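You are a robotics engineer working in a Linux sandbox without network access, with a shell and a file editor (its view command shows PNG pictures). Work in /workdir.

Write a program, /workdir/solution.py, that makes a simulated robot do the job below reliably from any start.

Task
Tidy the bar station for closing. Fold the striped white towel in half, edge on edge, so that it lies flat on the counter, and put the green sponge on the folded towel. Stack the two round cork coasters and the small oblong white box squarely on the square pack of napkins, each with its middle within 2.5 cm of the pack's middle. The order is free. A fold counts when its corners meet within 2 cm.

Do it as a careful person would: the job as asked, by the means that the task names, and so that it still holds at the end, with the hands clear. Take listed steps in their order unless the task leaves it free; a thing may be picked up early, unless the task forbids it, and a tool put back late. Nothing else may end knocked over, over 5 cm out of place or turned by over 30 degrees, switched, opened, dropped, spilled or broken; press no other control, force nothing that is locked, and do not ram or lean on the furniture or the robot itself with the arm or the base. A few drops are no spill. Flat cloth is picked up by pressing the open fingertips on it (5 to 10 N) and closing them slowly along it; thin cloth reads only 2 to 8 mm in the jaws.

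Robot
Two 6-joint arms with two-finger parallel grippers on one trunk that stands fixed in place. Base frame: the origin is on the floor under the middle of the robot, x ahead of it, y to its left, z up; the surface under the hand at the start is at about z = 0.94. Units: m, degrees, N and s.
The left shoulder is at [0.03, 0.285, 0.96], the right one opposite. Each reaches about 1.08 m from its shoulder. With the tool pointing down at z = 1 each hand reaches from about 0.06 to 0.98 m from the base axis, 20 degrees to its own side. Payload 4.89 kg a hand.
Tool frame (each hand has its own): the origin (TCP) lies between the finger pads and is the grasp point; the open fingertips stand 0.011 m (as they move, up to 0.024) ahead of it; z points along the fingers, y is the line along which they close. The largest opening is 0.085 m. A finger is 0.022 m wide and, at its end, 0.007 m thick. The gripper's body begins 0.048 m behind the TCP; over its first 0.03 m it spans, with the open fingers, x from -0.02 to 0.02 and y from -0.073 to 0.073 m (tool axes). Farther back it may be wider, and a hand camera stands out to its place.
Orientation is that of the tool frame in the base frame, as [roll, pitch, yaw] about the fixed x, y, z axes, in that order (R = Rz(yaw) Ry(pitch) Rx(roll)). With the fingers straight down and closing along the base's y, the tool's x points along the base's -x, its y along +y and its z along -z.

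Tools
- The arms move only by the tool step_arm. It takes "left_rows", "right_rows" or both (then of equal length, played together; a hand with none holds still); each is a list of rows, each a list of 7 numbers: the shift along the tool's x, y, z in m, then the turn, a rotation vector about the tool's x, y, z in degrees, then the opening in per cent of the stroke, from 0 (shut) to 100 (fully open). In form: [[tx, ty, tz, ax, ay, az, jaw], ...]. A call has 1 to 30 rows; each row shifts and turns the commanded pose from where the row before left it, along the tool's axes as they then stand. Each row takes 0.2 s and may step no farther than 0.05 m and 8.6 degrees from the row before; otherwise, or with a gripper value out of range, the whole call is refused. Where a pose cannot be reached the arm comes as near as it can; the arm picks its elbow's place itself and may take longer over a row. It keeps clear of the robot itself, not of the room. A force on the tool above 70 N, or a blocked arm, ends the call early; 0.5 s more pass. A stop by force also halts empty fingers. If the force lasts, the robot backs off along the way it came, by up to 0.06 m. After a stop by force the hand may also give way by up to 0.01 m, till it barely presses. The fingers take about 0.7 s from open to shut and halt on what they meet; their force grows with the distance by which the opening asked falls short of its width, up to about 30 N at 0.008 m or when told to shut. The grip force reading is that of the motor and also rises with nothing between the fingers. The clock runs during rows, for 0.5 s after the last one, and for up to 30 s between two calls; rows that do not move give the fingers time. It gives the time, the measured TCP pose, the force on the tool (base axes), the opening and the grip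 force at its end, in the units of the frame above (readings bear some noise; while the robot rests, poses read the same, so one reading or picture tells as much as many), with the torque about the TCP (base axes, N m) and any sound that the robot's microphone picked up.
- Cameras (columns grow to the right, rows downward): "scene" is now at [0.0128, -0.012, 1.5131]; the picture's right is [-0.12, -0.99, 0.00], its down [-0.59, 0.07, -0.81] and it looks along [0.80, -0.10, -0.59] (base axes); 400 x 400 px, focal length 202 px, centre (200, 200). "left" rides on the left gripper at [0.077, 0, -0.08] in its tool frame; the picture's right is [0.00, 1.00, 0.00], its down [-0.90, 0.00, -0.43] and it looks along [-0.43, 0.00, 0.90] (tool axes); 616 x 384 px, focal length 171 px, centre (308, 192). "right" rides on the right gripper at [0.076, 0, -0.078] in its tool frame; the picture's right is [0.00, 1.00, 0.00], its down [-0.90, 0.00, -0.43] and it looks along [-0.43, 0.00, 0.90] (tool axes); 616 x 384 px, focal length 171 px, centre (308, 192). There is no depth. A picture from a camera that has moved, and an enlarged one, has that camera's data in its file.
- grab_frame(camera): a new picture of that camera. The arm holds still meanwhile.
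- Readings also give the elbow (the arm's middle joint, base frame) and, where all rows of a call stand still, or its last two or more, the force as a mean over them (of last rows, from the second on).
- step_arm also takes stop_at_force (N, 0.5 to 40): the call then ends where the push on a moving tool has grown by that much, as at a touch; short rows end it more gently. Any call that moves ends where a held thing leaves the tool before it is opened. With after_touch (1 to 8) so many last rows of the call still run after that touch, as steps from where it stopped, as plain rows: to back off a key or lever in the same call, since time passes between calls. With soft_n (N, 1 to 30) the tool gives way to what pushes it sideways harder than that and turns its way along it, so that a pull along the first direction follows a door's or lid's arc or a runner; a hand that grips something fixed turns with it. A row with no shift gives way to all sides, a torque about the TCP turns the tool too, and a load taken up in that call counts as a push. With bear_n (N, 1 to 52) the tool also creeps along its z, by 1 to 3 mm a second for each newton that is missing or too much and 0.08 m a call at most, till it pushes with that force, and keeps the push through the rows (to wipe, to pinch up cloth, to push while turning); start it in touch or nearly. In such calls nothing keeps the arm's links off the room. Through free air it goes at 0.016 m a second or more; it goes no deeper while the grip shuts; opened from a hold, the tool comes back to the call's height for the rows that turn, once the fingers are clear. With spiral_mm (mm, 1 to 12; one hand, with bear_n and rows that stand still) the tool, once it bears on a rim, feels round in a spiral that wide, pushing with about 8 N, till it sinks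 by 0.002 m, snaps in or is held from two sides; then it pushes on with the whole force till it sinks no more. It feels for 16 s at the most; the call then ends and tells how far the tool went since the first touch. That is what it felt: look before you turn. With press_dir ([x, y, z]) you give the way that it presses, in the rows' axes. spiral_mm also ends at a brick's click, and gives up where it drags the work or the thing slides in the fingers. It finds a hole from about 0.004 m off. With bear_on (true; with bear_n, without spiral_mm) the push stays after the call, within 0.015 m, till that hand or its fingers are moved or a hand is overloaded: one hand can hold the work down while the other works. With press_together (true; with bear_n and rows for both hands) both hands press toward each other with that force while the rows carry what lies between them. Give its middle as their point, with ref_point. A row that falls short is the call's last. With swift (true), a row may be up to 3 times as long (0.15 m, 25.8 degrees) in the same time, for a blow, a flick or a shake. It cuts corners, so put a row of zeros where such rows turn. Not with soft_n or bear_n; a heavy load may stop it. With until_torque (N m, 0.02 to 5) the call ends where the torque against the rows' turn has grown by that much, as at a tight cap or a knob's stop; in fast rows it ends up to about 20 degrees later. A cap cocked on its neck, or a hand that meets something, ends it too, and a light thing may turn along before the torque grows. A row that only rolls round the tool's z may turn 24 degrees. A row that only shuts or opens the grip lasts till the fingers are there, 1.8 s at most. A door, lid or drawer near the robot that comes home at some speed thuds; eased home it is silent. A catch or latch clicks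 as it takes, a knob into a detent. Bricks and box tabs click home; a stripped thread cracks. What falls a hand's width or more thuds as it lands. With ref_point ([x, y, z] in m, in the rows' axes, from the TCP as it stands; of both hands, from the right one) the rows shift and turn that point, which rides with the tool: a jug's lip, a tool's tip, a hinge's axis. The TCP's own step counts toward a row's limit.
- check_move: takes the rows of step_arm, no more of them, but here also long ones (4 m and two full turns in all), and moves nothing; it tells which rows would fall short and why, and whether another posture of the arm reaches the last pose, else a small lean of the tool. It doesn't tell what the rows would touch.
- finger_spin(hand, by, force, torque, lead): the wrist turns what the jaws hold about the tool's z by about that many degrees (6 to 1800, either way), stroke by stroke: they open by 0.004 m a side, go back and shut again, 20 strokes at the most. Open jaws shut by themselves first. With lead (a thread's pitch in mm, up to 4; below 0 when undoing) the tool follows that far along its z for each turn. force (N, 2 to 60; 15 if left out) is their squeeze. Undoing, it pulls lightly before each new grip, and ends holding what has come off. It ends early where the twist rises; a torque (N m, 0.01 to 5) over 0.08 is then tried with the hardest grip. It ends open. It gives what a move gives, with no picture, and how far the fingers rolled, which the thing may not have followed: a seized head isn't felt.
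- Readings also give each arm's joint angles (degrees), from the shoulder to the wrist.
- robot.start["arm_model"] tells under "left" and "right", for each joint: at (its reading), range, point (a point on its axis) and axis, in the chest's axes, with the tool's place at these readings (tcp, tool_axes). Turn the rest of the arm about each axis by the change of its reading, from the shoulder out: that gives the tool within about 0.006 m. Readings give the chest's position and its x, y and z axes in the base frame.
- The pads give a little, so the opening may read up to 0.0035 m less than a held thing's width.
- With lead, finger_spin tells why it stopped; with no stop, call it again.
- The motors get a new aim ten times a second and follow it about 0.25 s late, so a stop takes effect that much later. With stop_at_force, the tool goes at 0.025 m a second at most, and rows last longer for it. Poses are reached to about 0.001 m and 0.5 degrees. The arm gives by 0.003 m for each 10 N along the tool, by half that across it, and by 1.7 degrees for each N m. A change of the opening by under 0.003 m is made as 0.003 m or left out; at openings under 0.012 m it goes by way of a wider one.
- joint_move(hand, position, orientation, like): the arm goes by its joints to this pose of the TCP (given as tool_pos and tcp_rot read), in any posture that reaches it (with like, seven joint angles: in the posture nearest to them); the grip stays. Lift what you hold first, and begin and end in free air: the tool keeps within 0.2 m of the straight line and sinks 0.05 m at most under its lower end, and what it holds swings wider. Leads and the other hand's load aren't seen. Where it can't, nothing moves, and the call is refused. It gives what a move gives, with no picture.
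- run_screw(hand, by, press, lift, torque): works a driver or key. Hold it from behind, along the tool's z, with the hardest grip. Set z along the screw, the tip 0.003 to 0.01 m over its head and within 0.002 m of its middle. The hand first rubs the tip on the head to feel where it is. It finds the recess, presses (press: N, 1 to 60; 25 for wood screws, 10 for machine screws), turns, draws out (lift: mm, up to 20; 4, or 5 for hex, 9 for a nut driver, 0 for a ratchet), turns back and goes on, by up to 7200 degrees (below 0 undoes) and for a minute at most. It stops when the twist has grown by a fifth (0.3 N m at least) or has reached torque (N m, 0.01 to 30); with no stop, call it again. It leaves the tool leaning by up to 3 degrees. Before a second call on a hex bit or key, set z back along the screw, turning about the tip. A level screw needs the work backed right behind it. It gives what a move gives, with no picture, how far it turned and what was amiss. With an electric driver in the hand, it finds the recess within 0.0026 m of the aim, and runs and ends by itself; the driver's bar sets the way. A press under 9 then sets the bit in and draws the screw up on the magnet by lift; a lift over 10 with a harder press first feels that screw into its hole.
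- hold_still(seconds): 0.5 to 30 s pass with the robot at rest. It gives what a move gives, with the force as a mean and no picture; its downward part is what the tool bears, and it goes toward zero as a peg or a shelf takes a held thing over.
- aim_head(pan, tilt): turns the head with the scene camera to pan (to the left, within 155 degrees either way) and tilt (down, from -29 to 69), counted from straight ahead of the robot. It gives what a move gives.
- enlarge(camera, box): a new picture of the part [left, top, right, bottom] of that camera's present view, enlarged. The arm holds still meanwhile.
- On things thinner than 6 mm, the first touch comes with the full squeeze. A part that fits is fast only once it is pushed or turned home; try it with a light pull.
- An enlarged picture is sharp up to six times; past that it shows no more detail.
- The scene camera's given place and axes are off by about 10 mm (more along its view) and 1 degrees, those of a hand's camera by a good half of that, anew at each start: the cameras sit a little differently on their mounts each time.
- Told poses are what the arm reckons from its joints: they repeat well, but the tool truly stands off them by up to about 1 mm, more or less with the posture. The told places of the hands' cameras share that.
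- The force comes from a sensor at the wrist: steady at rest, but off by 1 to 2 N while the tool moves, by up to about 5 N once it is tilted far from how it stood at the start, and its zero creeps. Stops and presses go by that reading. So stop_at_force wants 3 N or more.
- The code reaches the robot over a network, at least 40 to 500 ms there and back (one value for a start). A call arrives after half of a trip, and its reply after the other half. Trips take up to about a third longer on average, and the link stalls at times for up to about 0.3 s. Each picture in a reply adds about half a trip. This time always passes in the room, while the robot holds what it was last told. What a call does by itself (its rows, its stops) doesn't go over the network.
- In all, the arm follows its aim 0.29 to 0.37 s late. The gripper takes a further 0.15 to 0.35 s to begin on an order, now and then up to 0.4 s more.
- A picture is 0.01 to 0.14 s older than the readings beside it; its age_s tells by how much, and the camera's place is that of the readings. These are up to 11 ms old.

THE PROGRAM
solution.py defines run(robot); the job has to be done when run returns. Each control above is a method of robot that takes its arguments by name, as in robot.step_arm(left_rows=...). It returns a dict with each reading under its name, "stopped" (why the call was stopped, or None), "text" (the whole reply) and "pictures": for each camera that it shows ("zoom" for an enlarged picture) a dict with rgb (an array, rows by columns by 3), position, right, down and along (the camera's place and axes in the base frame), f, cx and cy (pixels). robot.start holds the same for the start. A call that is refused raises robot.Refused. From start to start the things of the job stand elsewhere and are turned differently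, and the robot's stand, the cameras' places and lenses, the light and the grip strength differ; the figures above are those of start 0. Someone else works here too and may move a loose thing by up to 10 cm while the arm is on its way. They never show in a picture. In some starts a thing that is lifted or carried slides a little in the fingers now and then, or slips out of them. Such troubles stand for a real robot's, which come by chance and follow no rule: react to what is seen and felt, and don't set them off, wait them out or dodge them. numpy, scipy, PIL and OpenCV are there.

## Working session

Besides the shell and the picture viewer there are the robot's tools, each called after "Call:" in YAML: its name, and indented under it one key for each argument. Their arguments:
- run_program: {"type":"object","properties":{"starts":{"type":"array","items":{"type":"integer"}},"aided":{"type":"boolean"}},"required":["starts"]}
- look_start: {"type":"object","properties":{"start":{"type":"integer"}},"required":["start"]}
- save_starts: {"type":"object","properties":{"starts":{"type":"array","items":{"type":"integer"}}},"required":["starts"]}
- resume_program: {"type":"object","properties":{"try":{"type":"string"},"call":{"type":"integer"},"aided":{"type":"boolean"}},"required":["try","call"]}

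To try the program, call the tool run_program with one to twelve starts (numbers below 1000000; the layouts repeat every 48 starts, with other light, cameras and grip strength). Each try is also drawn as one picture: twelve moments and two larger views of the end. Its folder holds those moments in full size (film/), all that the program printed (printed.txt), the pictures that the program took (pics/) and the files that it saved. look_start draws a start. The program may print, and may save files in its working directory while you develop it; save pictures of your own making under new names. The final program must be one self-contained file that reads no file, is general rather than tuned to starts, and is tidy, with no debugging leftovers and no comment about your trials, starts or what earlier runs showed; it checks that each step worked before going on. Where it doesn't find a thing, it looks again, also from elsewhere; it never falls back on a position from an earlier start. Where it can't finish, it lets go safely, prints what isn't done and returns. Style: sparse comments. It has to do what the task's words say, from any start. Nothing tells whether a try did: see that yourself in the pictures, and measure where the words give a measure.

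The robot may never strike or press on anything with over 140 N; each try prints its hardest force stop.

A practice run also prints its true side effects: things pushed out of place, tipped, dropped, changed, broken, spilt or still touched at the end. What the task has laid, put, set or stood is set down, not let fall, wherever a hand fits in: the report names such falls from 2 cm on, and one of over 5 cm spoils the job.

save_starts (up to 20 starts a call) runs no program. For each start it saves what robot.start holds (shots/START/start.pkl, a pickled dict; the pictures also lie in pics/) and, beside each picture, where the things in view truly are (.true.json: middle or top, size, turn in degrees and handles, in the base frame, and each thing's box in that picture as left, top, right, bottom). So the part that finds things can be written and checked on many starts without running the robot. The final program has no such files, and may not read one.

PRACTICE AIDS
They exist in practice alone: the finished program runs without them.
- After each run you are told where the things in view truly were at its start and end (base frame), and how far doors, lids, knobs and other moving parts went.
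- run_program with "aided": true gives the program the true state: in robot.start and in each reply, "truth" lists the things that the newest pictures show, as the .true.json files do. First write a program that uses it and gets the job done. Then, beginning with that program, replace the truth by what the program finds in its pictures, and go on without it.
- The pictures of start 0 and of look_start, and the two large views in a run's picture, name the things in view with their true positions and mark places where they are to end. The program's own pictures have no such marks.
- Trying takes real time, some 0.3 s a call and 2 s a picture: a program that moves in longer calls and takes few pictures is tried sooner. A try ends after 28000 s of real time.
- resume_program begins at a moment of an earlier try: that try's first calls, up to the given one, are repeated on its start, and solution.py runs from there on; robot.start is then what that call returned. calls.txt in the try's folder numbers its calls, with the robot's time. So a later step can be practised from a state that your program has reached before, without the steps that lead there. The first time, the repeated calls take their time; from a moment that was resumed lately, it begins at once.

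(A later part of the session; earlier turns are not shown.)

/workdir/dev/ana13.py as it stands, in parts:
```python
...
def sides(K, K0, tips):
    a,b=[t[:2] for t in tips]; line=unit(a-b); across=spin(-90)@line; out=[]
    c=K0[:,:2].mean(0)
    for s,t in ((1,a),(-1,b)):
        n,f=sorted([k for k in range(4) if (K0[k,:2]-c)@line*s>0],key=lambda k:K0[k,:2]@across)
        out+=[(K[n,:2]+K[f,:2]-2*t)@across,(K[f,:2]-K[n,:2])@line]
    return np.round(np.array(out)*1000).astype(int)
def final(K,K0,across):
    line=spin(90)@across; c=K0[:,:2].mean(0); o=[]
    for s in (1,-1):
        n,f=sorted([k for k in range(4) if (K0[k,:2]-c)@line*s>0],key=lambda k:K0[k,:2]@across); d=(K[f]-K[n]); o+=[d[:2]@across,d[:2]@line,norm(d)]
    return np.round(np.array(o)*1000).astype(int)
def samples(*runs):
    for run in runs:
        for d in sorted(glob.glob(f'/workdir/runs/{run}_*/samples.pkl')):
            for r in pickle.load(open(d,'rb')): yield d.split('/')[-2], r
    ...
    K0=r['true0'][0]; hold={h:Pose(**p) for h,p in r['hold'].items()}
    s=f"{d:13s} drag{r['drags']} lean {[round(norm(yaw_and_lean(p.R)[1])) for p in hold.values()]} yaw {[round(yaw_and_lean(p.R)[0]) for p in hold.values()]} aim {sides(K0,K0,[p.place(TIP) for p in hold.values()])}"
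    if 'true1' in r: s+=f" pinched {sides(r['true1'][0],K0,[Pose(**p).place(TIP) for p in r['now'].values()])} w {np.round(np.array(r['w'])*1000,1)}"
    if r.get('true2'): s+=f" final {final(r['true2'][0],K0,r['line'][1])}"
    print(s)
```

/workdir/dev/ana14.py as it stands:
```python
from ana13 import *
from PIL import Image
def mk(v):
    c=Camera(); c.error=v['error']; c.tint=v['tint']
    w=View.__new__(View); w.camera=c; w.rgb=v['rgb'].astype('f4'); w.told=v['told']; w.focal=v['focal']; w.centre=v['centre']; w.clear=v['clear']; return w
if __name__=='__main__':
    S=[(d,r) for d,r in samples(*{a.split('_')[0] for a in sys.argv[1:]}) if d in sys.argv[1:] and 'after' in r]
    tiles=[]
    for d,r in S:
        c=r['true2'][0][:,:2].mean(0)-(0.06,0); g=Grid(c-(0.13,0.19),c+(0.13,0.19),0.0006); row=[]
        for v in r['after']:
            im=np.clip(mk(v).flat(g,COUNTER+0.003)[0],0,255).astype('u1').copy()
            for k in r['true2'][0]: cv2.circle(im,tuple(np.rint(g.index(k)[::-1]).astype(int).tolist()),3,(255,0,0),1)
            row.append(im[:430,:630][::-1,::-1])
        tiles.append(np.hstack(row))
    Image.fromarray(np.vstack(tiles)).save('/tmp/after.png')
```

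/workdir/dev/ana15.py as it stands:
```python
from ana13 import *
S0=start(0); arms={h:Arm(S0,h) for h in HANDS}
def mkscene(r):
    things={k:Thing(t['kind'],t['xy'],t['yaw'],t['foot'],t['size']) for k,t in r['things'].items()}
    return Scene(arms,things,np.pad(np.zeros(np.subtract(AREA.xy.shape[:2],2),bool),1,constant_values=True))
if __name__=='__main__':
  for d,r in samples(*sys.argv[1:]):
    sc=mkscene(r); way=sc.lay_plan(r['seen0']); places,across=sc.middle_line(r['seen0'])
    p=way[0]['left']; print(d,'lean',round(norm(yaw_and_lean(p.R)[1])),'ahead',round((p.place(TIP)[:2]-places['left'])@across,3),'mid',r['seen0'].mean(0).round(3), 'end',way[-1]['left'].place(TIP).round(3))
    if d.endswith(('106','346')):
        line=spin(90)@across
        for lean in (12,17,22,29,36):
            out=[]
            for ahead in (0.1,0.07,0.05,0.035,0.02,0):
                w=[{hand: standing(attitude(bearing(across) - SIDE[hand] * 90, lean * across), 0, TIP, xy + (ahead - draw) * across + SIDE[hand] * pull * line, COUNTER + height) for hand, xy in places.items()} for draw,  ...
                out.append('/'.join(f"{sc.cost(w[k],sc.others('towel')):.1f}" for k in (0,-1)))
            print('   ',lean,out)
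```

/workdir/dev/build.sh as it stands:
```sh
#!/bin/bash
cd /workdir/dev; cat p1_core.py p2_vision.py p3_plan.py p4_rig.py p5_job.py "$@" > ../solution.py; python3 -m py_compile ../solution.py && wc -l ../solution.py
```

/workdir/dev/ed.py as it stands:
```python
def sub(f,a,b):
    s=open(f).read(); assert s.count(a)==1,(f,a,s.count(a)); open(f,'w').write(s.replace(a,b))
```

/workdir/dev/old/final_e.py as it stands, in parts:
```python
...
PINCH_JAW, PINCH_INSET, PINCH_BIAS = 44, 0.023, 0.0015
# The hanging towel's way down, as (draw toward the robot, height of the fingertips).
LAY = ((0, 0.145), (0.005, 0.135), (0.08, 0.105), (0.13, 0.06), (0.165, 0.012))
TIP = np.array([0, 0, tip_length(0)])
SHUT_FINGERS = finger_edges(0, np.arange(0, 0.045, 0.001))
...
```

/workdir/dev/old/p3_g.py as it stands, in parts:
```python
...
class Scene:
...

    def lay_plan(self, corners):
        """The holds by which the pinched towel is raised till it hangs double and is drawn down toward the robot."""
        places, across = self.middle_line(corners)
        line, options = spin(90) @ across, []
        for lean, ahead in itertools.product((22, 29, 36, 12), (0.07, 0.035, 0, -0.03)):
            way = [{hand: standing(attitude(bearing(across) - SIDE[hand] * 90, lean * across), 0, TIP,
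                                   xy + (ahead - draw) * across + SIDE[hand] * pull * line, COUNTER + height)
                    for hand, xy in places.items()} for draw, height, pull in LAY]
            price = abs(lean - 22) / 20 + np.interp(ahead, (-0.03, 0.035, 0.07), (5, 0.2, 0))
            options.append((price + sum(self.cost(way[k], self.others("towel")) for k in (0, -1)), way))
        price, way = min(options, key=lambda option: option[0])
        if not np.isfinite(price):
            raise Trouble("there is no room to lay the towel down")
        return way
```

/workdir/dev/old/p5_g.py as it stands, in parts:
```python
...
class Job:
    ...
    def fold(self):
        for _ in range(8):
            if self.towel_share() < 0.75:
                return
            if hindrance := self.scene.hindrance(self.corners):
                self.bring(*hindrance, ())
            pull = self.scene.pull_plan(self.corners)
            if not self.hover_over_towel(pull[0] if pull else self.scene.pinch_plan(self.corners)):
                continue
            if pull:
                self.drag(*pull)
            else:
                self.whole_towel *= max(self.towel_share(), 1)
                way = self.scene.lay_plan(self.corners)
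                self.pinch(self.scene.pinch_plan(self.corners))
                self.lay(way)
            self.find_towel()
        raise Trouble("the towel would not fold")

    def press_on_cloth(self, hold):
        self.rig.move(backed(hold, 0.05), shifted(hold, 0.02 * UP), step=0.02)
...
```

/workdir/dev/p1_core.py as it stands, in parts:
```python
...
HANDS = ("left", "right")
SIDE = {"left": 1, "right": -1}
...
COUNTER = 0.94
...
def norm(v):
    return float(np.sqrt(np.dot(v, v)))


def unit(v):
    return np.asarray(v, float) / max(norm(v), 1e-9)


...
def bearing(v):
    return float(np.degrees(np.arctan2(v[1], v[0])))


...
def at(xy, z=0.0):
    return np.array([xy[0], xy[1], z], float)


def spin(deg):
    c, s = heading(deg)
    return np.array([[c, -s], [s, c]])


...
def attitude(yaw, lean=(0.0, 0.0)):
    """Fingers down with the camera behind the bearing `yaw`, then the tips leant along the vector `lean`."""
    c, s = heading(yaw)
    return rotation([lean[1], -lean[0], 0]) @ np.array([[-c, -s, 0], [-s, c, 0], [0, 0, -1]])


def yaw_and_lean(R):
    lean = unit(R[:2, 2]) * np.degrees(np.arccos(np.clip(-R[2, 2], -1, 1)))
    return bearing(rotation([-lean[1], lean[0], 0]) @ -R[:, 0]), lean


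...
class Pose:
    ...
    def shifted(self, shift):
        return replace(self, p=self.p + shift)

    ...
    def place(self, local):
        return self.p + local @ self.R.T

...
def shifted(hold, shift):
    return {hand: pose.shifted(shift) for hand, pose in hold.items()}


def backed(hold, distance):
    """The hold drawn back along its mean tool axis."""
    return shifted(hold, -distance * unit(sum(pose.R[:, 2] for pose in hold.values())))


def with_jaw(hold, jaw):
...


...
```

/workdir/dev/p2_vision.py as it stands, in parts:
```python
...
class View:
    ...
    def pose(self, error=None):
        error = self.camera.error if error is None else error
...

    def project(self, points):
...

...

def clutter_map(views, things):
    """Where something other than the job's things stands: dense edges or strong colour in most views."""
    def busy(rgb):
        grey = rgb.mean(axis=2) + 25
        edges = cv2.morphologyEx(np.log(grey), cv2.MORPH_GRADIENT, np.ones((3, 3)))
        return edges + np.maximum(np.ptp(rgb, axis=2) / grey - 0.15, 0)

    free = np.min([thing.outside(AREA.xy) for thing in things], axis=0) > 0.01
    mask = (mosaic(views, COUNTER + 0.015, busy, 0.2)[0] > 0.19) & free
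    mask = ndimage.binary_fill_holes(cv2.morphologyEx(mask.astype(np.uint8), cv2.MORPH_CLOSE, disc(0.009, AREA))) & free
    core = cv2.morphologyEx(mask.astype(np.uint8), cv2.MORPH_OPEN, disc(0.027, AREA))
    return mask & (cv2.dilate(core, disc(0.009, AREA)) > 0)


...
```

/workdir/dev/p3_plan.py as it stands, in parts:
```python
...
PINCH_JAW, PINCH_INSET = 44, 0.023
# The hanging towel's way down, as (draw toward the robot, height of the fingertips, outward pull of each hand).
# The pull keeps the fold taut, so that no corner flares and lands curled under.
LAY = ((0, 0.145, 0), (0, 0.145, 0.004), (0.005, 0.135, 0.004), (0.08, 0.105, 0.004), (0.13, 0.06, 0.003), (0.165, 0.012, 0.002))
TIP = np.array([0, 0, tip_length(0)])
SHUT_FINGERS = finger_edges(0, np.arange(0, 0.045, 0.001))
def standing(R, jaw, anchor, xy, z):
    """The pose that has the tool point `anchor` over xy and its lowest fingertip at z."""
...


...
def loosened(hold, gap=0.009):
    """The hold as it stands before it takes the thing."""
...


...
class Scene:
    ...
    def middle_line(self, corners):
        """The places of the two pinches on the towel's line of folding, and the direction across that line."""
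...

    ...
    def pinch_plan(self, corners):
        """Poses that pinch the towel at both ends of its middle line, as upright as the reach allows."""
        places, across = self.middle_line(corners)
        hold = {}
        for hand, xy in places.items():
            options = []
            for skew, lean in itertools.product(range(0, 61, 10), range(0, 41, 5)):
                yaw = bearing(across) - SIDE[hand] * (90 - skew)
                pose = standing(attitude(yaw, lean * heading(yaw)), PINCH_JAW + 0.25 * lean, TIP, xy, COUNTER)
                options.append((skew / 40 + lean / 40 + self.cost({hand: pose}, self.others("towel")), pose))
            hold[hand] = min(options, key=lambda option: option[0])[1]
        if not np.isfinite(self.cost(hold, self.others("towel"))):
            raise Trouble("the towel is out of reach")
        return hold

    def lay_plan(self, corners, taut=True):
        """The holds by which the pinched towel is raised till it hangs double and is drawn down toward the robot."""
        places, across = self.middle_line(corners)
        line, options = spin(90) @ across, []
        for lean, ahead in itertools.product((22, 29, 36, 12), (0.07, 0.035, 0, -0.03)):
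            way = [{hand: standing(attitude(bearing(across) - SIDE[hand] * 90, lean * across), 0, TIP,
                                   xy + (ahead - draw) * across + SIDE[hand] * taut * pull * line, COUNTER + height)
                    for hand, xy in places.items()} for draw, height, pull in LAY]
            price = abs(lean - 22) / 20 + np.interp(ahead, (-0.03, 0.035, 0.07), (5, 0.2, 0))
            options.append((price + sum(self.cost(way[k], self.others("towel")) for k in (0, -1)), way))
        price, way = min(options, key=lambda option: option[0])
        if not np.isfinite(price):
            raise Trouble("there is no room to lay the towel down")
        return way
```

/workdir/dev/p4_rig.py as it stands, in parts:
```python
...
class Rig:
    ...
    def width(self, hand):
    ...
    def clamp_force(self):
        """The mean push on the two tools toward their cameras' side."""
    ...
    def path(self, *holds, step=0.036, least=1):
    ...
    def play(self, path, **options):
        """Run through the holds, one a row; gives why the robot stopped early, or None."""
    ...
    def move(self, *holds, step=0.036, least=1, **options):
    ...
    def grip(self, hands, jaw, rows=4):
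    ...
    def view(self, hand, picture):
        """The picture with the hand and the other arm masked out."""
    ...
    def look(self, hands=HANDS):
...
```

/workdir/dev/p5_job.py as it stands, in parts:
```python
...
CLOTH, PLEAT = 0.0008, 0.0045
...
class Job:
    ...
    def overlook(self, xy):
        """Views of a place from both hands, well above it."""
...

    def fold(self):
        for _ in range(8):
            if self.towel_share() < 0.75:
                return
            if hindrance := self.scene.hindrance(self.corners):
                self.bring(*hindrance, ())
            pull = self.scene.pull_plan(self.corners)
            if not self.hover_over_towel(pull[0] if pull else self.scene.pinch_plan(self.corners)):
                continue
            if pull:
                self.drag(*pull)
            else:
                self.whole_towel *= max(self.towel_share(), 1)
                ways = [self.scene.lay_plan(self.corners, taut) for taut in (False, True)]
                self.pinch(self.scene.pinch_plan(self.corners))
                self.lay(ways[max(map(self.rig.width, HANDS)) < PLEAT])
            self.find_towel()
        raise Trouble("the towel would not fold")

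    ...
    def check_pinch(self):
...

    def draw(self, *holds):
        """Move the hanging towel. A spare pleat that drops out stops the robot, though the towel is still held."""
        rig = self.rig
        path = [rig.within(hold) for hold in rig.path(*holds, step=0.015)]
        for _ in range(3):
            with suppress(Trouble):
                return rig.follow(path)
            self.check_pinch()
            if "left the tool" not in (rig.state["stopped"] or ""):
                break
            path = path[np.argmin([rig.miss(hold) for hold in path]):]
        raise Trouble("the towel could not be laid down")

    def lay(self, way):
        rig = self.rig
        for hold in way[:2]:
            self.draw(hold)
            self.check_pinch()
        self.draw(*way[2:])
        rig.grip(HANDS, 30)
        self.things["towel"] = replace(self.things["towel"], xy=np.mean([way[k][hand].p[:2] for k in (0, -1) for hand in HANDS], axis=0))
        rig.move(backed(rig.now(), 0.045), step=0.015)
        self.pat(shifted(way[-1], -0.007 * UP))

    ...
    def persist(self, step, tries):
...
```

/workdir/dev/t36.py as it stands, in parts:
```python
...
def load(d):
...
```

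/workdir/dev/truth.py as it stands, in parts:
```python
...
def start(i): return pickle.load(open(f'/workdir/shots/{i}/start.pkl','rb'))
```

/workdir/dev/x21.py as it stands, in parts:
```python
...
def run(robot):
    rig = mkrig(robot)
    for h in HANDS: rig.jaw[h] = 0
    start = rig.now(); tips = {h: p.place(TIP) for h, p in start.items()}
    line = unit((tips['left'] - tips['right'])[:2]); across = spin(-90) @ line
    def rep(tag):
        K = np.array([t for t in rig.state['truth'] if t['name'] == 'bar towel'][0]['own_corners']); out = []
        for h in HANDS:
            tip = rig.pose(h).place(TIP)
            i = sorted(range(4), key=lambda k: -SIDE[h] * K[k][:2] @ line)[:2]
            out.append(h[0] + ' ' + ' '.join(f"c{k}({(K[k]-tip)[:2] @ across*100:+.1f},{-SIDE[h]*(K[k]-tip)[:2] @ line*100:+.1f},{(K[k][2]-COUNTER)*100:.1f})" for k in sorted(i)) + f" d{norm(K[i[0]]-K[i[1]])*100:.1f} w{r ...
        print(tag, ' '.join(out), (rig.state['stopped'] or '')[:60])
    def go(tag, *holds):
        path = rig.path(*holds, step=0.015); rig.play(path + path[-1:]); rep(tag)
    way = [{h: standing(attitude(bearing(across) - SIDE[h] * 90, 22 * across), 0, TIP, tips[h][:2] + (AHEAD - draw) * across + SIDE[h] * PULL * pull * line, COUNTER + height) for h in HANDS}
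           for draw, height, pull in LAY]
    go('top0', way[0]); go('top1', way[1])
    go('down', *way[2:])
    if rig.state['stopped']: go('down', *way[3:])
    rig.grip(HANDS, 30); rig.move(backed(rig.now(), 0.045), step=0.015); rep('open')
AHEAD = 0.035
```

View /tmp/tile.png

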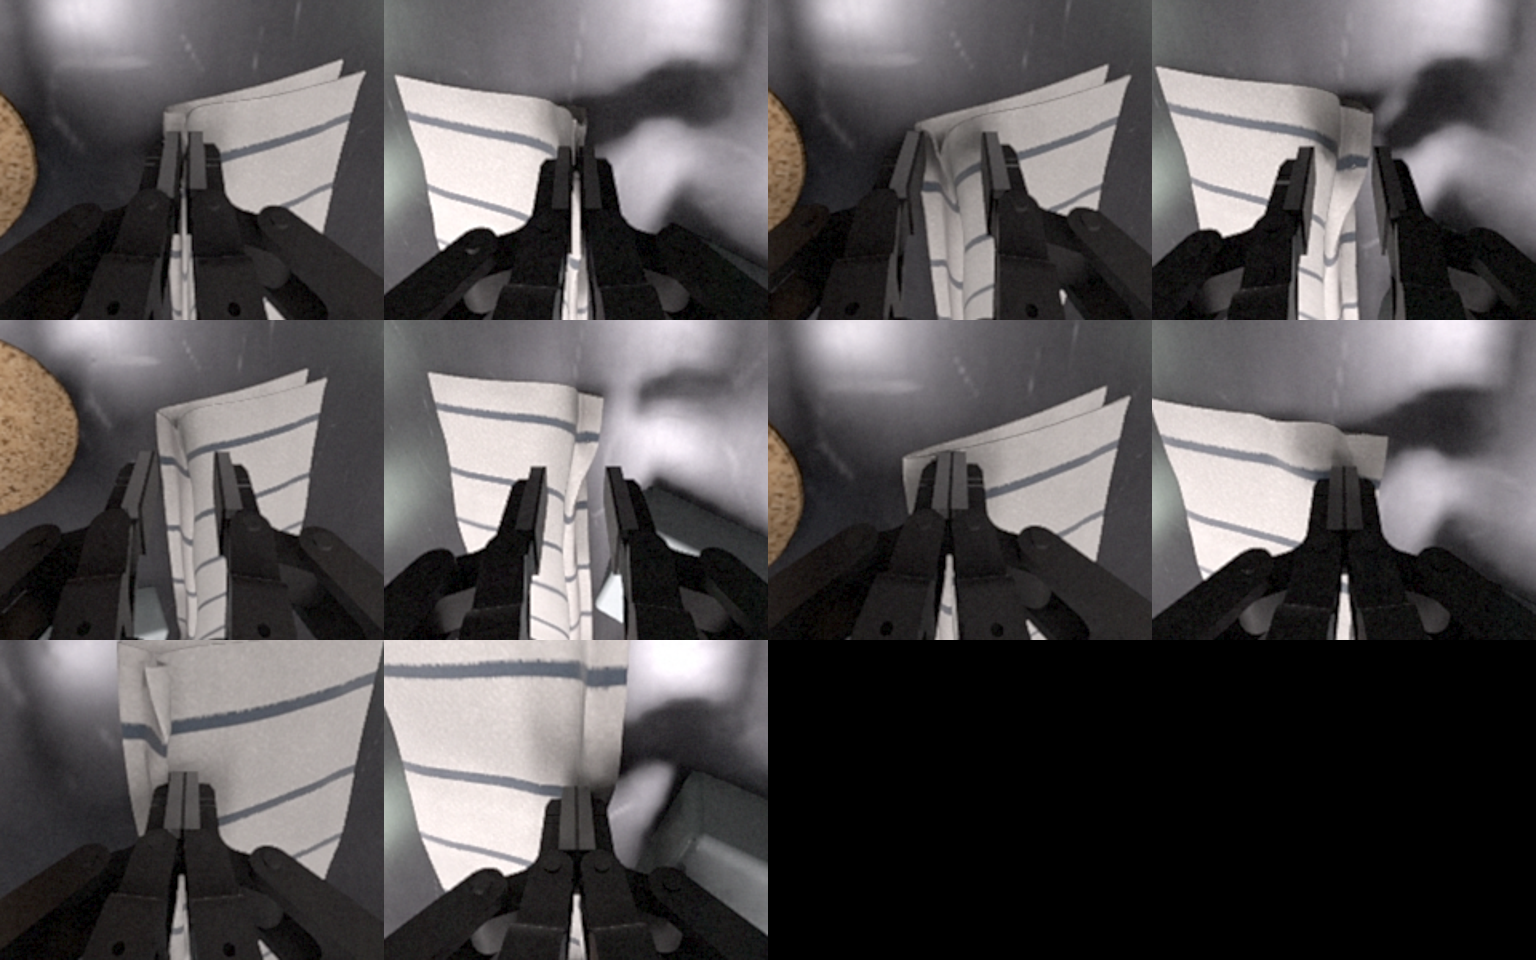

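```bash
cd /workdir/dev; cat x10.py; cat ana10.py; R=$(grep -l "^LAYS" /workdir/runs/*/solution.py | sed 's/.*runs\///; s/_start.*//' | uniq); echo $R; for r in $R; do python3 ana10.py $r; done 2>&1 | cut -c1-220 | head -70
```

```text
C_ = ((0, 0.175), (0.005, 0.155), (0.09, 0.11), (0.14, 0.06), (0.18, 0.012))
LAYS = {'A': (0.07, LAY, (22,) * 5, 0.015), 'B': (0.07, ((0, 0.175), (0.005, 0.145), (0.08, 0.105), (0.13, 0.06), (0.165, 0.012)), (22,) * 5, 0.015),
        'C': (0.07, C_, (22,) * 5, 0.015), 'D': (0.09, ((0, 0.175), (0.005, 0.155), (0.11, 0.11), (0.165, 0.06), (0.205, 0.012)), (22,) * 5, 0.015),
        'E': (0.07, C_, (0, 0, 12, 22, 22), 0.015), 'F': (0.07, C_, (22,) * 5, 0.03)}
def run(robot):
    global PINCH_BIAS
    s = which(robot); rng = np.random.default_rng(int(time.time() * 1000) % 100000)
    job = true_job(robot); rig = job.rig; K0 = job.corners; out = []
    def corners():
        return np.array([t for t in rig.state['truth'] if t['name'] == 'bar towel'][0]['own_corners'])
    def snap(): return corners(), {h: rig.pose(h).place(TIP) for h in HANDS}
    places, across = job.scene.middle_line(K0)
    def at_(d, z, lean): return {h: standing(attitude(bearing(across) - SIDE[h] * 90, lean * across), 0, TIP, xy + d * across, COUNTER + z) for h, xy in places.items()}
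    PINCH_BIAS = rng.uniform(0.001, 0.007); hold = job.scene.pinch_plan(K0)
    rig.travel(above(hold)); rig.robot.grab_frame(camera='left'); job.pinch(hold); pinched = snap(); rig.look()
    for k, v in enumerate(rng.permutation(list(LAYS) * 2)):
        ahead, prof, leans, step = LAYS[v]; way = [at_(ahead - d, z, l) for (d, z), l in zip(prof, leans)]
        if k: rig.move(at_(-0.07, 0.1, 10), at_(-0.08, 0.17, 0), at_(-0.07, 0.15, 0), at_(-0.02, 0.09, 0), at_(0.01, 0.035, 0), step=0.02)
        job.draw(way[0]); top = snap()
        rig.move(*way[1:], step=step)
        out.append(dict(v=v, k=k, K0=K0, across=across, pinched=pinched, top=top, down=snap(), w=[rig.width(h) for h in HANDS])); pickle.dump(out, open('samples.pkl', 'wb'))
import pickle,glob,sys,numpy as np,collections
np.set_printoptions(precision=1,suppress=True,linewidth=220,sign=' ')
R=collections.defaultdict(list)
for f in sorted(sum((glob.glob(f'/workdir/runs/{r}_*/samples.pkl') for r in sys.argv[1:]),[])):
    S=pickle.load(open(f,'rb')); row=[]
    for s in S:
        ac=s['across']; line=np.array([-ac[1],ac[0]]); K0=s['K0'][:,:2]; c=K0.mean(0); r=[]
        for h,sg in (('left',1),('right',-1)):
            n,fa=sorted([k for k in range(4) if (K0[k]-c)@line*sg>0],key=lambda k:K0[k]@ac)
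            K,p=s['pinched']; pn,pf=-(K[n]-p[h])[:2]@ac*1e3,(K[fa]-p[h])[:2]@ac*1e3
            K,p=s['down']; dn,df=(K[n]-p[h])[:2]@ac*1e3,(K[fa]-p[h])[:2]@ac*1e3
            r+=[pf-pn,pn-dn,pf-df]
        R[s['v']].append(r); row.append(f"{s['v']}{r[1]:.0f}/{r[2]:.0f},{r[4]:.0f}/{r[5]:.0f}")
    print(f.split('/')[-2][4:],f'{r[0]:.0f} {r[3]:.0f}',np.round(np.array(S[0]['w'])*1e3),' '.join(row))
for v,r in sorted(R.items()):
    r=np.array(r); near=r[:,[1,4]].ravel(); far=r[:,[2,5]].ravel()
    print(v,len(r),'near slack',np.quantile(near,[.1,.5,.75,.9,1]),'far slack',np.quantile(far,[.1,.5,.75,.9,1]),'bad',(np.abs(near-far-2)>8).sum())
037
start49 -22 -3 [ 2.  5.] B-3/-5,-0/2 E-1/-6,1/-0 D-3/0,1/2 A-3/4,1/1 E-1/9,2/0 C-2/13,37/3 D-3/14,39/3 F-2/15,39/3 C-2/14,39/1 B-3/15,38/2 F-3/16,39/2 A-3/15,37/1
start50 -21 -6 [ 2.  6.] B-2/-4,-2/-2 E-1/-4,-3/-4 C-0/-1,-3/-2 D-2/2,-4/-3 F-1/1,-3/-2 B-1/3,-3/-2 D-2/2,-3/-2 A-1/1,-3/-2 A-1/2,-3/-2 F-1/3,-3/-2 C-1/3,-3/-2 E-2/1,-3/-4
start51 -13 -5 [ 8.  7.] C-1/-4,-2/-5 E-1/-2,-2/-5 F-2/-3,-2/-6 D-1/-3,-3/-5 E-1/-3,-2/-5 B-1/-3,-3/-5 F-1/-3,-3/-6 B-1/-3,-3/-5 A-1/-3,-2/-5 C-1/-3,-2/-4 D-2/-4,-3/-4 A-1/-3,-3/-5
start52 -14 -5 [ 7.  7.] F-0/-4,-4/-6 A0/-4,-3/-5 E1/-5,-4/-6 E0/-4,-4/-7 D-0/-4,-4/-5 D-2/-3,-4/-5 B-2/-5,-3/-5 A-1/-4,-4/-6 C-1/-5,-4/-5 C-1/-4,-3/-5 F-2/-4,-3/-6 B-1/-4,-4/-5
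start53 -13 -4 [ 6.  6.] A-3/-6,-3/-3 B-3/-5,-2/-1 E-2/-5,-3/-3 F-2/-6,-2/-2 F-3/-5,-2/-2 B-2/-5,-2/-2 A-3/-5,-3/-3 C-3/-5,-2/-1 E-3/-5,-2/-2 D-3/-5,-2/-2 C-3/-4,-1/-1 D-3/-5,-2/-1
start54 -9 -3 [ 8.  6.] A1/-4,-2/-3 A-1/-2,-4/-3 F-1/-3,-3/-4 C-1/-2,37/-2 E-2/-1,34/-3 B-2/-2,34/-1 D-2/-1,33/-2 B-2/-2,33/-2 D-3/-1,34/-1 F-1/-0,33/-2 E-2/0,33/-3 C-2/-1,33/-1
start55 -20 -3 [ 2.  7.] B-1/-3,-6/-3 C-1/-3,-5/-2 A-1/-2,-6/-3 C-1/-2,-6/-3 F-0/-2,-6/-3 A-0/-1,-6/-3 D-0/-2,-7/-3 E-1/-1,-6/-4 B-1/1,-6/-3 E-1/-1,-6/-3 D-1/1,-6/-2 F-1/2,-7/-4
start56 -23 -5 [ 2.  5.] F-1/-5,-1/-1 E-1/-6,0/-0 B-1/-5,2/0 D-2/-4,0/-0 F-1/-3,2/-1 A-1/-2,0/-0 B-1/-2,1/0 C-1/-1,1/-1 A-2/-0,-0/-1 C-1/-1,1/-1 D-1/-0,1/-1 E1/1,-0/-2
A 16 near slack [-3.9 -1.9 -0.8  0.4 36.6] far slack [-5.1 -2.7 -0.7  1.4 15.2] bad 3
B 16 near slack [-3.1 -1.9 -0.9  1.8 38.2] far slack [-5.3 -2.5 -1.4  1.7 14.5] bad 4
C 16 near slack [-3.4 -1.3 -0.6 30.  38.8] far slack [-4.5 -2.  -0.9  2.4 14. ] bad 6
D 16 near slack [-3.7 -1.9 -0.8  1.  38.8] far slack [-4.7 -1.8 -0.3  1.9 13.7] bad 4
E 16 near slack [-3.8 -1.4 -0.1  0.9 34.1] far slack [-5.9 -3.1 -0.9  0.5  8.8] bad 3
F 16 near slack [-3.5 -1.8 -0.7  1.6 39.3] far slack [-5.7 -2.5 -0.7  2.6 15.5] bad 5
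```

```bash
cd /workdir/dev; sed -i 's/^PULL = .*/PULL = 1.0/' x21.py; python3 - <<'EOF'
from ed import sub
sub('x21.py',"""    go('top0', way[0]); go('top1', way[1])
    go('down', *way[2:])
    if rig.state['stopped']: go('down', *way[3:])
""","""    print(tips, [yaw_and_lean(p.R) for p in start.values()])
    go('top0', way[0]); go('top1', way[1]); rig.look()
    for k in range(2, 6): go(f'w{k}', way[k])
""")
sub('x21.py',"    line = unit(","    if PLACES: tips = dict(zip(HANDS, np.array(PLACES)))\n    line = unit(")
from ana15 import *
for d,r in samples('092'):
    if d.endswith(('346','106')): print(d,[p.round(4).tolist() for p in r['line'][0].values()],[Pose(**p).place(TIP).round(4) for p in r['now'].values()])
    now=[Pose(**p).place(TIP) for p in r['now'].values()]; a,b=r['line'][0].values(); print(d,'span plan',round(norm(a-b),4),'lifted',round(norm((now[0]-now[1])[:2]),4))
EOF
echo "PLACES = None" >> x21.py; ./build.sh x_base.py x21.py; grep -n grab ../runs/092_start106/calls.txt | tail -4
```

```text
092_start106 [[0.8998, 0.1388], [0.8923, -0.114]] [array([0.8998, 0.139 , 0.9635]), array([ 0.8917, -0.1131,  0.963 ])]
092_start106 span plan 0.2529 lifted 0.2523
092_start228 span plan 0.2541 lifted 0.253
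092_start231 span plan 0.254 lifted 0.2534
092_start24 span plan 0.2511 lifted 0.2514
092_start273 span plan 0.255 lifted 0.2548
092_start299 span plan 0.2539 lifted 0.2538
092_start300 span plan 0.253 lifted 0.2522
092_start346 [[0.8971, 0.128], [0.8899, -0.128]] [array([0.8972, 0.1284, 0.964 ]), array([ 0.8896, -0.1266,  0.9632])]
092_start346 span plan 0.2561 lifted 0.2551
092_start48 span plan 0.2561 lifted 0.2552
092_start51 span plan 0.251 lifted 0.2511
092_start73 span plan 0.2542 lifted 0.2537
092_start92 span plan 0.2559 lifted 0.2558
1563 ../solution.py
53:53 110.6 s grab_frame
54:54 110.9 s grab_frame
64:64 134.6 s grab_frame
65:65 134.8 s grab_frame
```

Call:
resume_program:
  try: "092_start346"
  call: 54
  aided: true

```text
start 346: the program ran to its end; ended at 140 s after 10 calls; force stops 0; side effects: none; picture: runs/094_start346/film.png
truly, at the start (base frame, m): bar towel middle [0.956, -0.131, 0.941], its own corners [[0.81, 0.026, 0.941], [0.808, -0.275, 0.941], [1.092, -0.283, 0.941], [1.094, 0.018, 0.943]], 100% lying open; mixing counter top [0.74, 0.7, 0.94], turned -90.0 degrees; coaster middle [0.843, 0.165, 0.943], turned -18.0 degrees; napkin pack middle [0.688, -0.043, 0.96], turned 73.0 degrees; coaster middle [1.015, 0.386, 0.943], turned -85.0 degrees; cocktail pick box middle [0.422, 0.024, 0.955], turned -90.0 degrees; sponge middle [0.672, -0.265, 0.956]; rinser plate middle [0.805, 0.388, 0.963], slid to -0.0 (shut 0.0, open 0.006)
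truly, at the end (base frame, m): bar towel middle [0.811, -0.003, 0.944], its own corners [[0.866, 0.157, 0.941], [0.875, -0.145, 0.941], [0.882, -0.154, 0.942], [0.886, 0.147, 0.943]], 51% lying open; coaster middle [0.659, 0.149, 0.943], turned -18.0 degrees; napkin pack middle [0.688, -0.043, 0.96], turned 73.0 degrees; coaster middle [1.015, 0.386, 0.943], turned -85.0 degrees; cocktail pick box middle [0.422, 0.024, 0.955], turned -90.0 degrees; sponge middle [0.672, -0.265, 0.956]; rinser plate middle [0.805, 0.388, 0.963], slid to -0.0 (shut 0.0, open 0.006)
truly, parts that move: rinser plate slides from 0 (shut) to 6 (open) mm: -0 at the start, -0 to -0 on the way, -0 at the end
{'left': array([0.897, 0.128, 0.964]), 'right': array([ 0.89 , -0.127,  0.963])} [(-91.70892476448405, array([ -0.403, -10.193])), (88.50454097457849, array([0.036, 5.201]))]
top0 l c0(+0.0,-2.9,2.5) c3(+0.8,-2.1,2.5) d1.1 w1.9 F[-1.5 -1.5 -0.6] r c1(-0.3,-1.9,2.3) c2(-0.2,-2.5,2.5) d0.6 w2.4 F[ 0.4  1.3 -0.6] 
top1 l c0(-0.5,-2.7,2.9) c3(+1.1,-2.0,2.6) d1.8 w1.9 F[-2.  -5.8 -0.8] r c1(-0.2,-1.4,2.2) c2(+0.7,-2.1,2.5) d1.2 w2.4 F[ 0.2  6.8 -0.1] 
w2 l c0(-0.5,-2.6,1.8) c3(+1.2,-1.8,1.4) d1.8 w1.9 F[-0.9 -7.9  0.7] r c1(-0.5,-1.4,1.3) c2(+0.8,-2.1,1.6) d1.4 w2.4 F[-0.1  7.9  0.1] 
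w3 l c0(+2.5,-2.5,0.1) c3(+4.7,-1.8,0.3) d2.3 w1.9 F[-1.3 -9.4  0.3] r c1(+3.6,-1.2,0.1) c2(+4.2,-2.1,0.1) d1.0 w2.4 F[0.2 9.4 0.1] 
w4 l c0(+6.7,-2.7,0.1) c3(+9.2,-1.9,0.3) d2.6 w1.9 F[-1.4 -9.1  0.3] r c1(+8.2,-1.2,0.1) c2(+8.8,-2.0,0.2) d1.1 w2.4 F[0.3 9.1 0.6] 
w5 l c0(+10.1,-2.9,0.1) c3(+12.1,-2.0,0.3) d2.2 w1.9 F[-1.3 -6.7  0.2] r c1(+11.4,-1.2,0.1) c2(+12.0,-2.1,0.2) d1.1 w2.4 F[0.  6.3 0.6] 
open l c0(+11.5,-2.3,0.1) c3(+13.5,-1.4,0.3) d2.2 w25.3 F[-1.3 -0.1 -0.2] r c1(+13.3,-1.4,0.1) c2(+14.0,-2.3,0.2) d1.1 w25.3 F[-0.3  0.6 -0.4]
```

```bash
cd /workdir/dev; cat > t40.py <<'EOF'
from ana14 import *
def hem_distance(view, start, way):
    """How far from `start` the first sharp edge lies along `way`, beyond the part of the cloth that is lifted; or None."""
    along, aside = np.arange(0.075, 0.17, 0.0005), np.arange(-0.008, 0.0081, 0.002)
    xy = start + along[:, None, None] * way + aside[:, None] * (spin(90) @ way)
    pixels = view.project(np.dstack([xy, np.full(xy.shape[:2], COUNTER + 0.002)]))[0].astype(np.float32)
    strip = np.log(cv2.remap(view.rgb, pixels, None, cv2.INTER_LINEAR) + 10)
    step = ndimage.gaussian_filter1d(strip, 3, axis=0, order=1, mode="nearest") * 7.5
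    grey = step.mean(axis=2)
    edge = np.median(np.abs(grey) + 2 * np.abs(step[..., 0] - step[..., 2]), axis=1)
    peaks = np.flatnonzero((edge == ndimage.maximum_filter1d(edge, 25)) & (edge > max(0.08, 0.3 * edge.max())))
    return (along[peaks[0]], edge[peaks[0]], np.quantile(edge[:max(peaks[0]-12,1)], 0.98)) if len(peaks) else None
E=[]
for d,r in samples(*sys.argv[1:]):
    if 'views' not in r: continue
    tips=[Pose(**p).place(TIP) for p in r['now'].values()]; across=r['line'][1]; K=r['true1'][0]; K0=r['true0'][0]
    t=sides(K,K0,tips); o=[]
    for v,tip,tt,s in zip(r['views'],tips,t[::2],(1,-1)):
        v=mk(v); st=tip[:2]+s*0.004*spin(90)@across
        f,n=(hem_distance(v,st,w*across) for w in (1,-1))
        if f and n: m=(f[0]-n[0])*1000; E.append((s,m-tt)); o.append(f"meas {m:+5.1f} true {tt:+3d} (n {n[0]*1000:.0f} e{n[1]:.2f}/{n[2]:.2f} f {f[0]*1000:.0f} e{f[1]:.2f}/{f[2]:.2f})")
        else: o.append(f'none {f} {n}')
    print(d.ljust(13),' | '.join(o))
E=np.array(E)
for s in (1,-1): print(s,E[E[:,0]==s,1].mean().round(1),E[E[:,0]==s,1].std().round(1))
EOF
python3 t40.py 086 092
```

```text
086_start106  meas -13.0 true -19 (n 127 e1.36/0.04 f 114 e1.52/0.06) | meas  +1.0 true  +3 (n 120 e0.38/0.04 f 121 e1.11/0.03)
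086_start203  meas  -5.5 true  -3 (n 122 e1.14/0.05 f 116 e0.22/0.05) | meas  +1.5 true  +7 (n 118 e1.05/0.04 f 119 e1.11/0.03)
086_start231  meas  -9.5 true -13 (n 126 e1.25/0.05 f 117 e1.36/0.04) | meas  -7.5 true  -9 (n 130 e0.33/0.03 f 122 e1.07/0.04)
086_start24   meas -11.0 true -18 (n 129 e1.10/0.07 f 118 e1.33/0.06) | meas  -1.5 true  -1 (n 117 e0.19/0.03 f 116 e0.95/0.03)
086_start299  meas -20.5 true -21 (n 128 e0.95/0.04 f 107 e0.24/0.05) | meas  -7.5 true  -1 (n 127 e1.09/0.04 f 120 e1.09/0.03)
086_start300  meas  +0.0 true  -1 (n 118 e1.04/0.05 f 118 e0.18/0.03) | meas  +3.0 true  +7 (n 117 e1.00/0.04 f 120 e1.09/0.03)
086_start346  meas -27.0 true -31 (n 137 e1.08/0.03 f 110 e1.32/0.05) | meas  +2.5 true  +4 (n 119 e0.29/0.06 f 121 e1.10/0.04)
086_start48   meas -11.0 true -15 (n 129 e1.07/0.05 f 118 e1.38/0.04) | meas  -4.5 true  -7 (n 125 e0.15/0.03 f 121 e1.05/0.05)
086_start7    meas  -4.5 true  -4 (n 120 e0.99/0.05 f 116 e0.21/0.05) | meas  +2.5 true  +7 (n 116 e0.76/0.03 f 119 e1.13/0.03)
086_start73   meas  -8.0 true -14 (n 126 e0.96/0.05 f 118 e1.37/0.04) | meas  +4.5 true  +4 (n 115 e0.31/0.05 f 120 e0.98/0.05)
086_start82   meas  -2.5 true  -7 (n 119 e1.12/0.06 f 117 e1.39/0.04) | meas  +1.5 true  +2 (n 116 e0.24/0.04 f 117 e1.03/0.05)
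086_start92   meas  -6.5 true -10 (n 122 e1.04/0.05 f 116 e1.26/0.03) | meas  -4.5 true  -5 (n 124 e0.38/0.05 f 119 e1.06/0.06)
092_start106  meas  -9.5 true -15 (n 127 e1.42/0.04 f 118 e1.58/0.06) | meas  -0.5 true  +2 (n 121 e0.28/0.04 f 120 e1.16/0.05)
092_start228  meas  -3.0 true  -4 (n 120 e1.07/0.06 f 117 e0.20/0.06) | meas  +3.0 true +10 (n 120 e0.91/0.05 f 123 e1.08/0.03)
092_start231  meas  +1.5 true  -1 (n 114 e1.15/0.04 f 115 e1.37/0.03) | meas  +3.0 true  +2 (n 118 e0.26/0.04 f 121 e1.08/0.04)
092_start24   meas  -1.5 true  -8 (n 117 e1.05/0.09 f 115 e1.40/0.06) | meas  +3.5 true  +3 (n 112 e0.17/0.03 f 115 e1.00/0.03)
092_start273  meas  -4.5 true  -2 (n 121 e1.12/0.05 f 116 e0.30/0.04) | meas  +5.0 true  +5 (n 115 e0.91/0.05 f 120 e1.23/0.04)
092_start299  meas  -2.0 true  -2 (n 121 e1.00/0.04 f 119 e0.18/0.04) | meas  +1.0 true  +6 (n 116 e1.07/0.05 f 117 e1.13/0.03)
092_start300  meas  -1.5 true  -2 (n 121 e1.02/0.04 f 119 e0.18/0.03) | meas  +2.5 true  +5 (n 118 e1.01/0.04 f 120 e1.06/0.02)
092_start346  meas  -1.5 true  -3 (n 119 e1.23/0.04 f 117 e1.31/0.05) | meas  +1.0 true  +2 (n 120 e0.30/0.03 f 121 e1.13/0.04)
092_start48   meas -11.0 true -14 (n 129 e1.08/0.04 f 118 e1.37/0.04) | meas  +6.0 true  +4 (n 114 e0.18/0.05 f 120 e0.93/0.05)
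092_start51   meas  -4.0 true  -3 (n 121 e1.11/0.04 f 117 e0.22/0.03) | meas  +4.5 true  +7 (n 116 e0.78/0.05 f 120 e1.15/0.04)
092_start73   meas  -2.0 true  -7 (n 117 e1.01/0.06 f 115 e1.32/0.05) | meas  +3.5 true  +3 (n 117 e0.32/0.03 f 120 e0.99/0.03)
092_start92   meas  -3.5 true  -5 (n 120 e1.05/0.04 f 117 e1.25/0.02) | meas  +1.0 true  +1 (n 119 e0.34/0.05 f 120 e1.04/0.06)
1 2.5 2.7
-1 -1.5 2.6
```

```bash
cd /workdir/dev; python3 - <<'EOF'
import pickle,glob,numpy as np
np.set_printoptions(precision=1,suppress=True,linewidth=250,sign=' ')
R=[]
for f in sorted(glob.glob('/workdir/runs/036_*/samples.pkl')):
    for s in pickle.load(open(f,'rb')):
        if s['K0'][:,2].min()<0.9395: continue
        ac=s['across']; line=np.array([-ac[1],ac[0]]); K0=s['K0'][:,:2]; c=K0.mean(0)
        for h,sg in (('left',1),('right',-1)):
            n,fa=sorted([k for k in range(4) if (K0[k]-c)@line*sg>0],key=lambda k:K0[k]@ac)
            d=lambda K,p:((K[n,:2]-p[:2])@ac*1e3+(K[fa,:2]-p[:2])@ac*1e3)
            R.append([d(s['K1'],s['down'][h]),d(s['K2'],s['down'][h]),d(s['K3'],s['up'][h]),s['w2'][sg<0]*1e3,s['w3'][sg<0]*1e3])
R=np.array(R); R=R[np.argsort(R[:,2])]
print(R.T.round().astype(int)); print((R[:,2]-R[:,1]).std(), np.polyfit(R[:,1],R[:,2],1))
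EOF
```

```text
[[-11 -15 -13 -15 -13  -1 -17 -11 -17  -6 -15 -11  -5  -5 -11  -9 -14 -12  -6  -2  -4   1   1   0  -7  -2  -6  -1  -4 -14  -9  -3  -7  -7  -6  -2  -5 -14  -5   2   3   2   2   6   8  11   5   7   8  -1   8   8   3   1   3  11  -2  13   7   5   0
   13  11  -1   6   2  12   2   6   4  12  13  13   2]
 [-10 -17 -16 -17  -9  -2 -15 -10 -15  -7 -11 -10  -7  -8 -10  -9 -12 -12  -5  -5  -5  -1  -2  -3  -3  -2  -5  -1  -1  -9  -7  -3  -6  -3  -3  -1  -4 -13  -6   1   4   0   2   3   8   5   5  10   5   2   8   6   0   5   2   8   3   6   7   7   5
   12   8   2   7   6  10   5  10   4  11  15  12   5]
 [-22 -19 -19 -19 -14 -13 -12 -12 -11 -11 -11 -10 -10 -10  -9  -9  -9  -8  -6  -5  -4  -4  -4  -4  -3  -3  -3  -3  -3  -3  -3  -2  -2  -2  -2  -2  -2  -1   2   2   3   3   3   3   3   4   4   4   4   4   4   4   4   5   5   5   5   5   6   6   6
    6   7   7   7   7   8  10  11  12  13  13  13  14]
 [  6   3   2   2   4   2   3   6   4   3   2   4   2   8   2   4   7   8   7   8   2   2   2   2   3   4   2   2   7   2   2   4   6   2   2   4   6   4   8   5   7   5   2   4   2   3   4   2   3   7   5   3   3   3   4   2   3   2   3   2   2
    5   2   2   2   2   4   4   4   7   8   3   8   5]
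 [  3   3   2   2   3   2   2   3   2   3   2   3   2   8   2   2   7   8   2   8   2   2   2   2   3   2   2   2   7   2   2   2   2   2   2   4   3   2   8   3   7   2   2   2   2   3   2   2   3   7   3   3   3   3   2   2   3   2   3   2   2
    3   2   2   2   2   4   2   4   2   8   3   8   2]]
3.8535969028353203 [ 0.9  0. ]
```

```bash
cd /workdir/dev; python3 - <<'EOF'
from ed import sub
sub('p2_vision.py','''def clutter_map(''','''def hem_distance(view, pinch, way):
    """How far from the pinch the first sharp edge lies along `way`, or None; shadows are too soft to count."""
    along, aside = np.arange(0.075, 0.17, 0.0005), np.linspace(-0.008, 0.008, 9)
    xy = pinch + along[:, None, None] * way + aside[:, None] * (spin(90) @ way)
    pixels = view.project(np.dstack([xy, np.full(xy.shape[:2], COUNTER + 0.002)]))[0].astype(np.float32)
    strip = np.log(cv2.remap(view.rgb, pixels, None, cv2.INTER_LINEAR) + 10)
    slope = ndimage.gaussian_filter1d(strip, 3, axis=0, order=1, mode="nearest")
    edge = np.median(np.abs(slope.mean(axis=2)) + 2 * np.abs(slope[..., 0] - slope[..., 2]), axis=1)
    peaks = along[(edge == ndimage.maximum_filter1d(edge, 25)) & (edge > max(0.013, 0.15 * edge.max()))]
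    return peaks[0] if len(peaks) else None


def clutter_map(''')
sub('p3_plan.py','''# The hanging towel's way down, as (draw toward the robot, height of the fingertips, outward pull of each hand).
# The pull keeps the fold taut, so that no corner flares and lands curled under.
LAY = ((0, 0.145, 0), (0, 0.145, 0.004), (0.005, 0.135, 0.004), (0.08, 0.105, 0.004), (0.13, 0.06, 0.003), (0.165, 0.012, 0.002))
''','''# The hanging towel's way down, as (draw toward the robot, height of the fingertips).
LAY = ((0, 0.145), (0.005, 0.135), (0.08, 0.105), (0.137, 0.06), (0.18, 0.012))
''')
sub('p3_plan.py','def lay_plan(self, corners, taut=True):','def lay_plan(self, corners):')
sub('p3_plan.py','''        line, options = spin(90) @ across, []
        for lean, ahead in itertools.product((22, 29, 36, 12), (0.07, 0.035, 0, -0.03)):
            way = [{hand: standing(attitude(bearing(across) - SIDE[hand] * 90, lean * across), 0, TIP,
                                   xy + (ahead - draw) * across + SIDE[hand] * taut * pull * line, COUNTER + height)
                    for hand, xy in places.items()} for draw, height, pull in LAY]
            price = abs(lean - 22) / 20 + np.interp(ahead, (-0.03, 0.035, 0.07), (5, 0.2, 0))
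''','''        options = []
        for lean, ahead in itertools.product((22, 29, 36, 12), (0.085, 0.06, 0.03, -0.01)):
            way = [{hand: standing(attitude(bearing(across) - SIDE[hand] * 90, lean * across), 0, TIP,
                                   xy + (ahead - draw) * across, COUNTER + height)
                    for hand, xy in places.items()} for draw, height in LAY]
            price = abs(lean - 22) / 20 + np.interp(ahead, (-0.01, 0.06, 0.085), (5, 0.2, 0))
''')
sub('p5_job.py','''    def fold(self):
        for _ in range(8):
''','''    def fold(self):
        tolerances = iter((0.013, 0.015, 0.018))
        for _ in range(11):
''')
sub('p5_job.py','''                ways = [self.scene.lay_plan(self.corners, taut) for taut in (False, True)]
                self.pinch(self.scene.pinch_plan(self.corners))
                self.lay(ways[max(map(self.rig.width, HANDS)) < PLEAT])
''','''                way = self.scene.lay_plan(self.corners)
                self.pinch(self.scene.pinch_plan(self.corners))
                if self.imbalance() > next(tolerances, np.inf):
                    self.unpinch()
                else:
                    self.lay(way)
''')
sub('p5_job.py','''    def draw(self, *holds):''','''    def imbalance(self):
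        """How much more cloth lies on one side of a pinch than on the other."""
        across = self.scene.middle_line(self.corners)[1]
        sides = [[hem_distance(view, self.rig.pose(hand).place(TIP)[:2], way) for way in (across, -across)]
                 for hand, view in zip(HANDS, self.rig.look())]
        return max((abs(far - near) for far, near in sides if far and near), default=0)

    def unpinch(self):
        """Set the pleat down and smooth it out."""
        rig = self.rig
        rig.move(backed(rig.now(), -0.021), step=0.008)
        rig.play([rig.now()] * 3, bear_n=6)
        rig.play(rig.path(with_jaw(rig.now(), 80), least=8), bear_n=6)
        rig.move(backed(rig.now(), 0.05), step=0.02)

    def draw(self, *holds):''')
sub('p5_job.py','''    def lay(self, way):
        rig = self.rig
        for hold in way[:2]:
            self.draw(hold)
            self.check_pinch()
        self.draw(*way[2:])
''','''    def tauten(self, hold):
        """Draw the hands apart till the fold is just taut and no corner flares; gives how far. A thick pleat would slip out."""
        rig, rest, pull = self.rig, self.rig.clamp_force(), 0
        while pull < 0.004 and rest - rig.clamp_force() < 1.2 and max(map(rig.width, HANDS)) < PLEAT:
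            pull += 0.0015
            self.draw(loosened(hold, pull))
        return pull

    def lay(self, way):
        rig = self.rig
        self.draw(way[0])
        pull = self.tauten(way[0])
        self.check_pinch()
        self.draw(*(loosened(hold, share * pull) for hold, share in zip(way[1:], (1, 1, 0.75, 0.5))))
''')
EOF
cat > x23.py <<'EOF'

# ======== experiment
import pickle
OFFSET = 0.008
def run(robot):
    job = Job(robot); rig = job.rig; out = []; rng = np.random.default_rng(int(abs(robot.start['pictures']['left']['position'][0]) * 1e6))
    job.persist(job.survey, 3)
    def truth():
        t = [t for t in rig.state['truth'] if t['name'] == 'bar towel']
        return (np.array(t[0]['own_corners']), t[0]['top_z']) if t else None
    def dump(): pickle.dump(out, open('samples.pkl', 'wb'))
    def pack(views): return [dict(rgb=v.rgb.astype('u1'), told=v.told, focal=v.focal, centre=v.centre, clear=v.clear, error=v.camera.error, tint=v.camera.tint) for v in views]
    pinch, lay, drag, imbalance, look, tauten = job.pinch, job.lay, job.drag, job.imbalance, rig.look, job.tauten
    drags, last = [], []
    def my_look(*a): last[:] = look(*a); return list(last)
    def my_drag(*a): drags.append(1); drag(*a)
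    def my_pinch(hold):
        if not out and OFFSET:
            across = job.scene.middle_line(job.corners)[1]
            k = [(1, 0), (1, 0), (-1, 0), (0, 1), (0, -1), (1, 1), (-1, -1)][rng.integers(7)]
            hold = {h: p.shifted(at(across * OFFSET * s)) for (h, p), s in zip(hold.items(), k)}
        rec = dict(seen0=job.corners, true0=truth(), line=job.scene.middle_line(job.corners), drags=len(drags), hold={h: p.__dict__ for h, p in hold.items()},
                   things={k: t.__dict__ for k, t in job.things.items()}); out.append(rec); dump()
        pinch(hold)
    def my_imbalance():
        r = imbalance()
        out[-1].update(views=pack(last), true1=truth(), now={h: p.__dict__ for h, p in rig.now().items()}, w=[rig.width(h) for h in HANDS], imb=r); dump()
        return r
    def my_tauten(hold):
        a = rig.clamp_force(); r = tauten(hold)
        out[-1].update(taut=(r * 1000, a, rig.clamp_force()), lean=norm(yaw_and_lean(hold['left'].R)[1]), ahead=norm(hold['left'].place(TIP)[:2] - out[-1]['line'][0]['left']), w2=[rig.width(h) for h in HANDS]); dump()
        return r
    def my_lay(way):
        lay(way)
        views = job.overlook(job.things['towel'].xy); rig.grip(HANDS, 100, 1)
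        out[-1].update(true2=truth(), after=pack(views)); dump()
        raise SystemExit
    job.pinch, job.lay, job.drag, job.imbalance, rig.look, job.tauten = my_pinch, my_lay, my_drag, my_imbalance, my_look, my_tauten
    with suppress(SystemExit):
        job.persist(job.fold, 3)
EOF
python3 - <<'EOF'
from ed import sub
sub('ana13.py',"""s=f"{d:13s} drag{r['drags']} lean {[round(norm(yaw_and_lean(p.R)[1])) for p in hold.values()]} yaw {[round(yaw_and_lean(p.R)[0]) for p in hold.values()]} aim""","""s=f"{d:13s} d{r['drags']} l{max(round(norm(yaw_and_lean(p.R)[1])) for p in hold.values())} sides {np.round(np.sort(np.linalg.norm(K0-np.roll(K0,1,0),axis=1))[:2]*1000).astype(int)} {r['true0'][1]} aim""")
sub('ana13.py',"    if r.get('true2'):","""    if 'imb' in r: s+=f" imb {r['imb']*1000:.0f}"
    if 'taut' in r: s+=f" taut {r['taut'][0]:.1f}mm {r['taut'][1]-r['taut'][2]:.1f}N lay {r['lean']:.0f}/{r['ahead']*100:.0f}"
    if r.get('true2'):""")
sub('ana13.py',"""{final(r['true2'][0],K0,r['line'][1])}\"""","""{final(r['true2'][0],K0,r['line'][1])} top {r['true2'][1]}\"""")
EOF
./build.sh x23.py
```

```text
1558 ../solution.py
```

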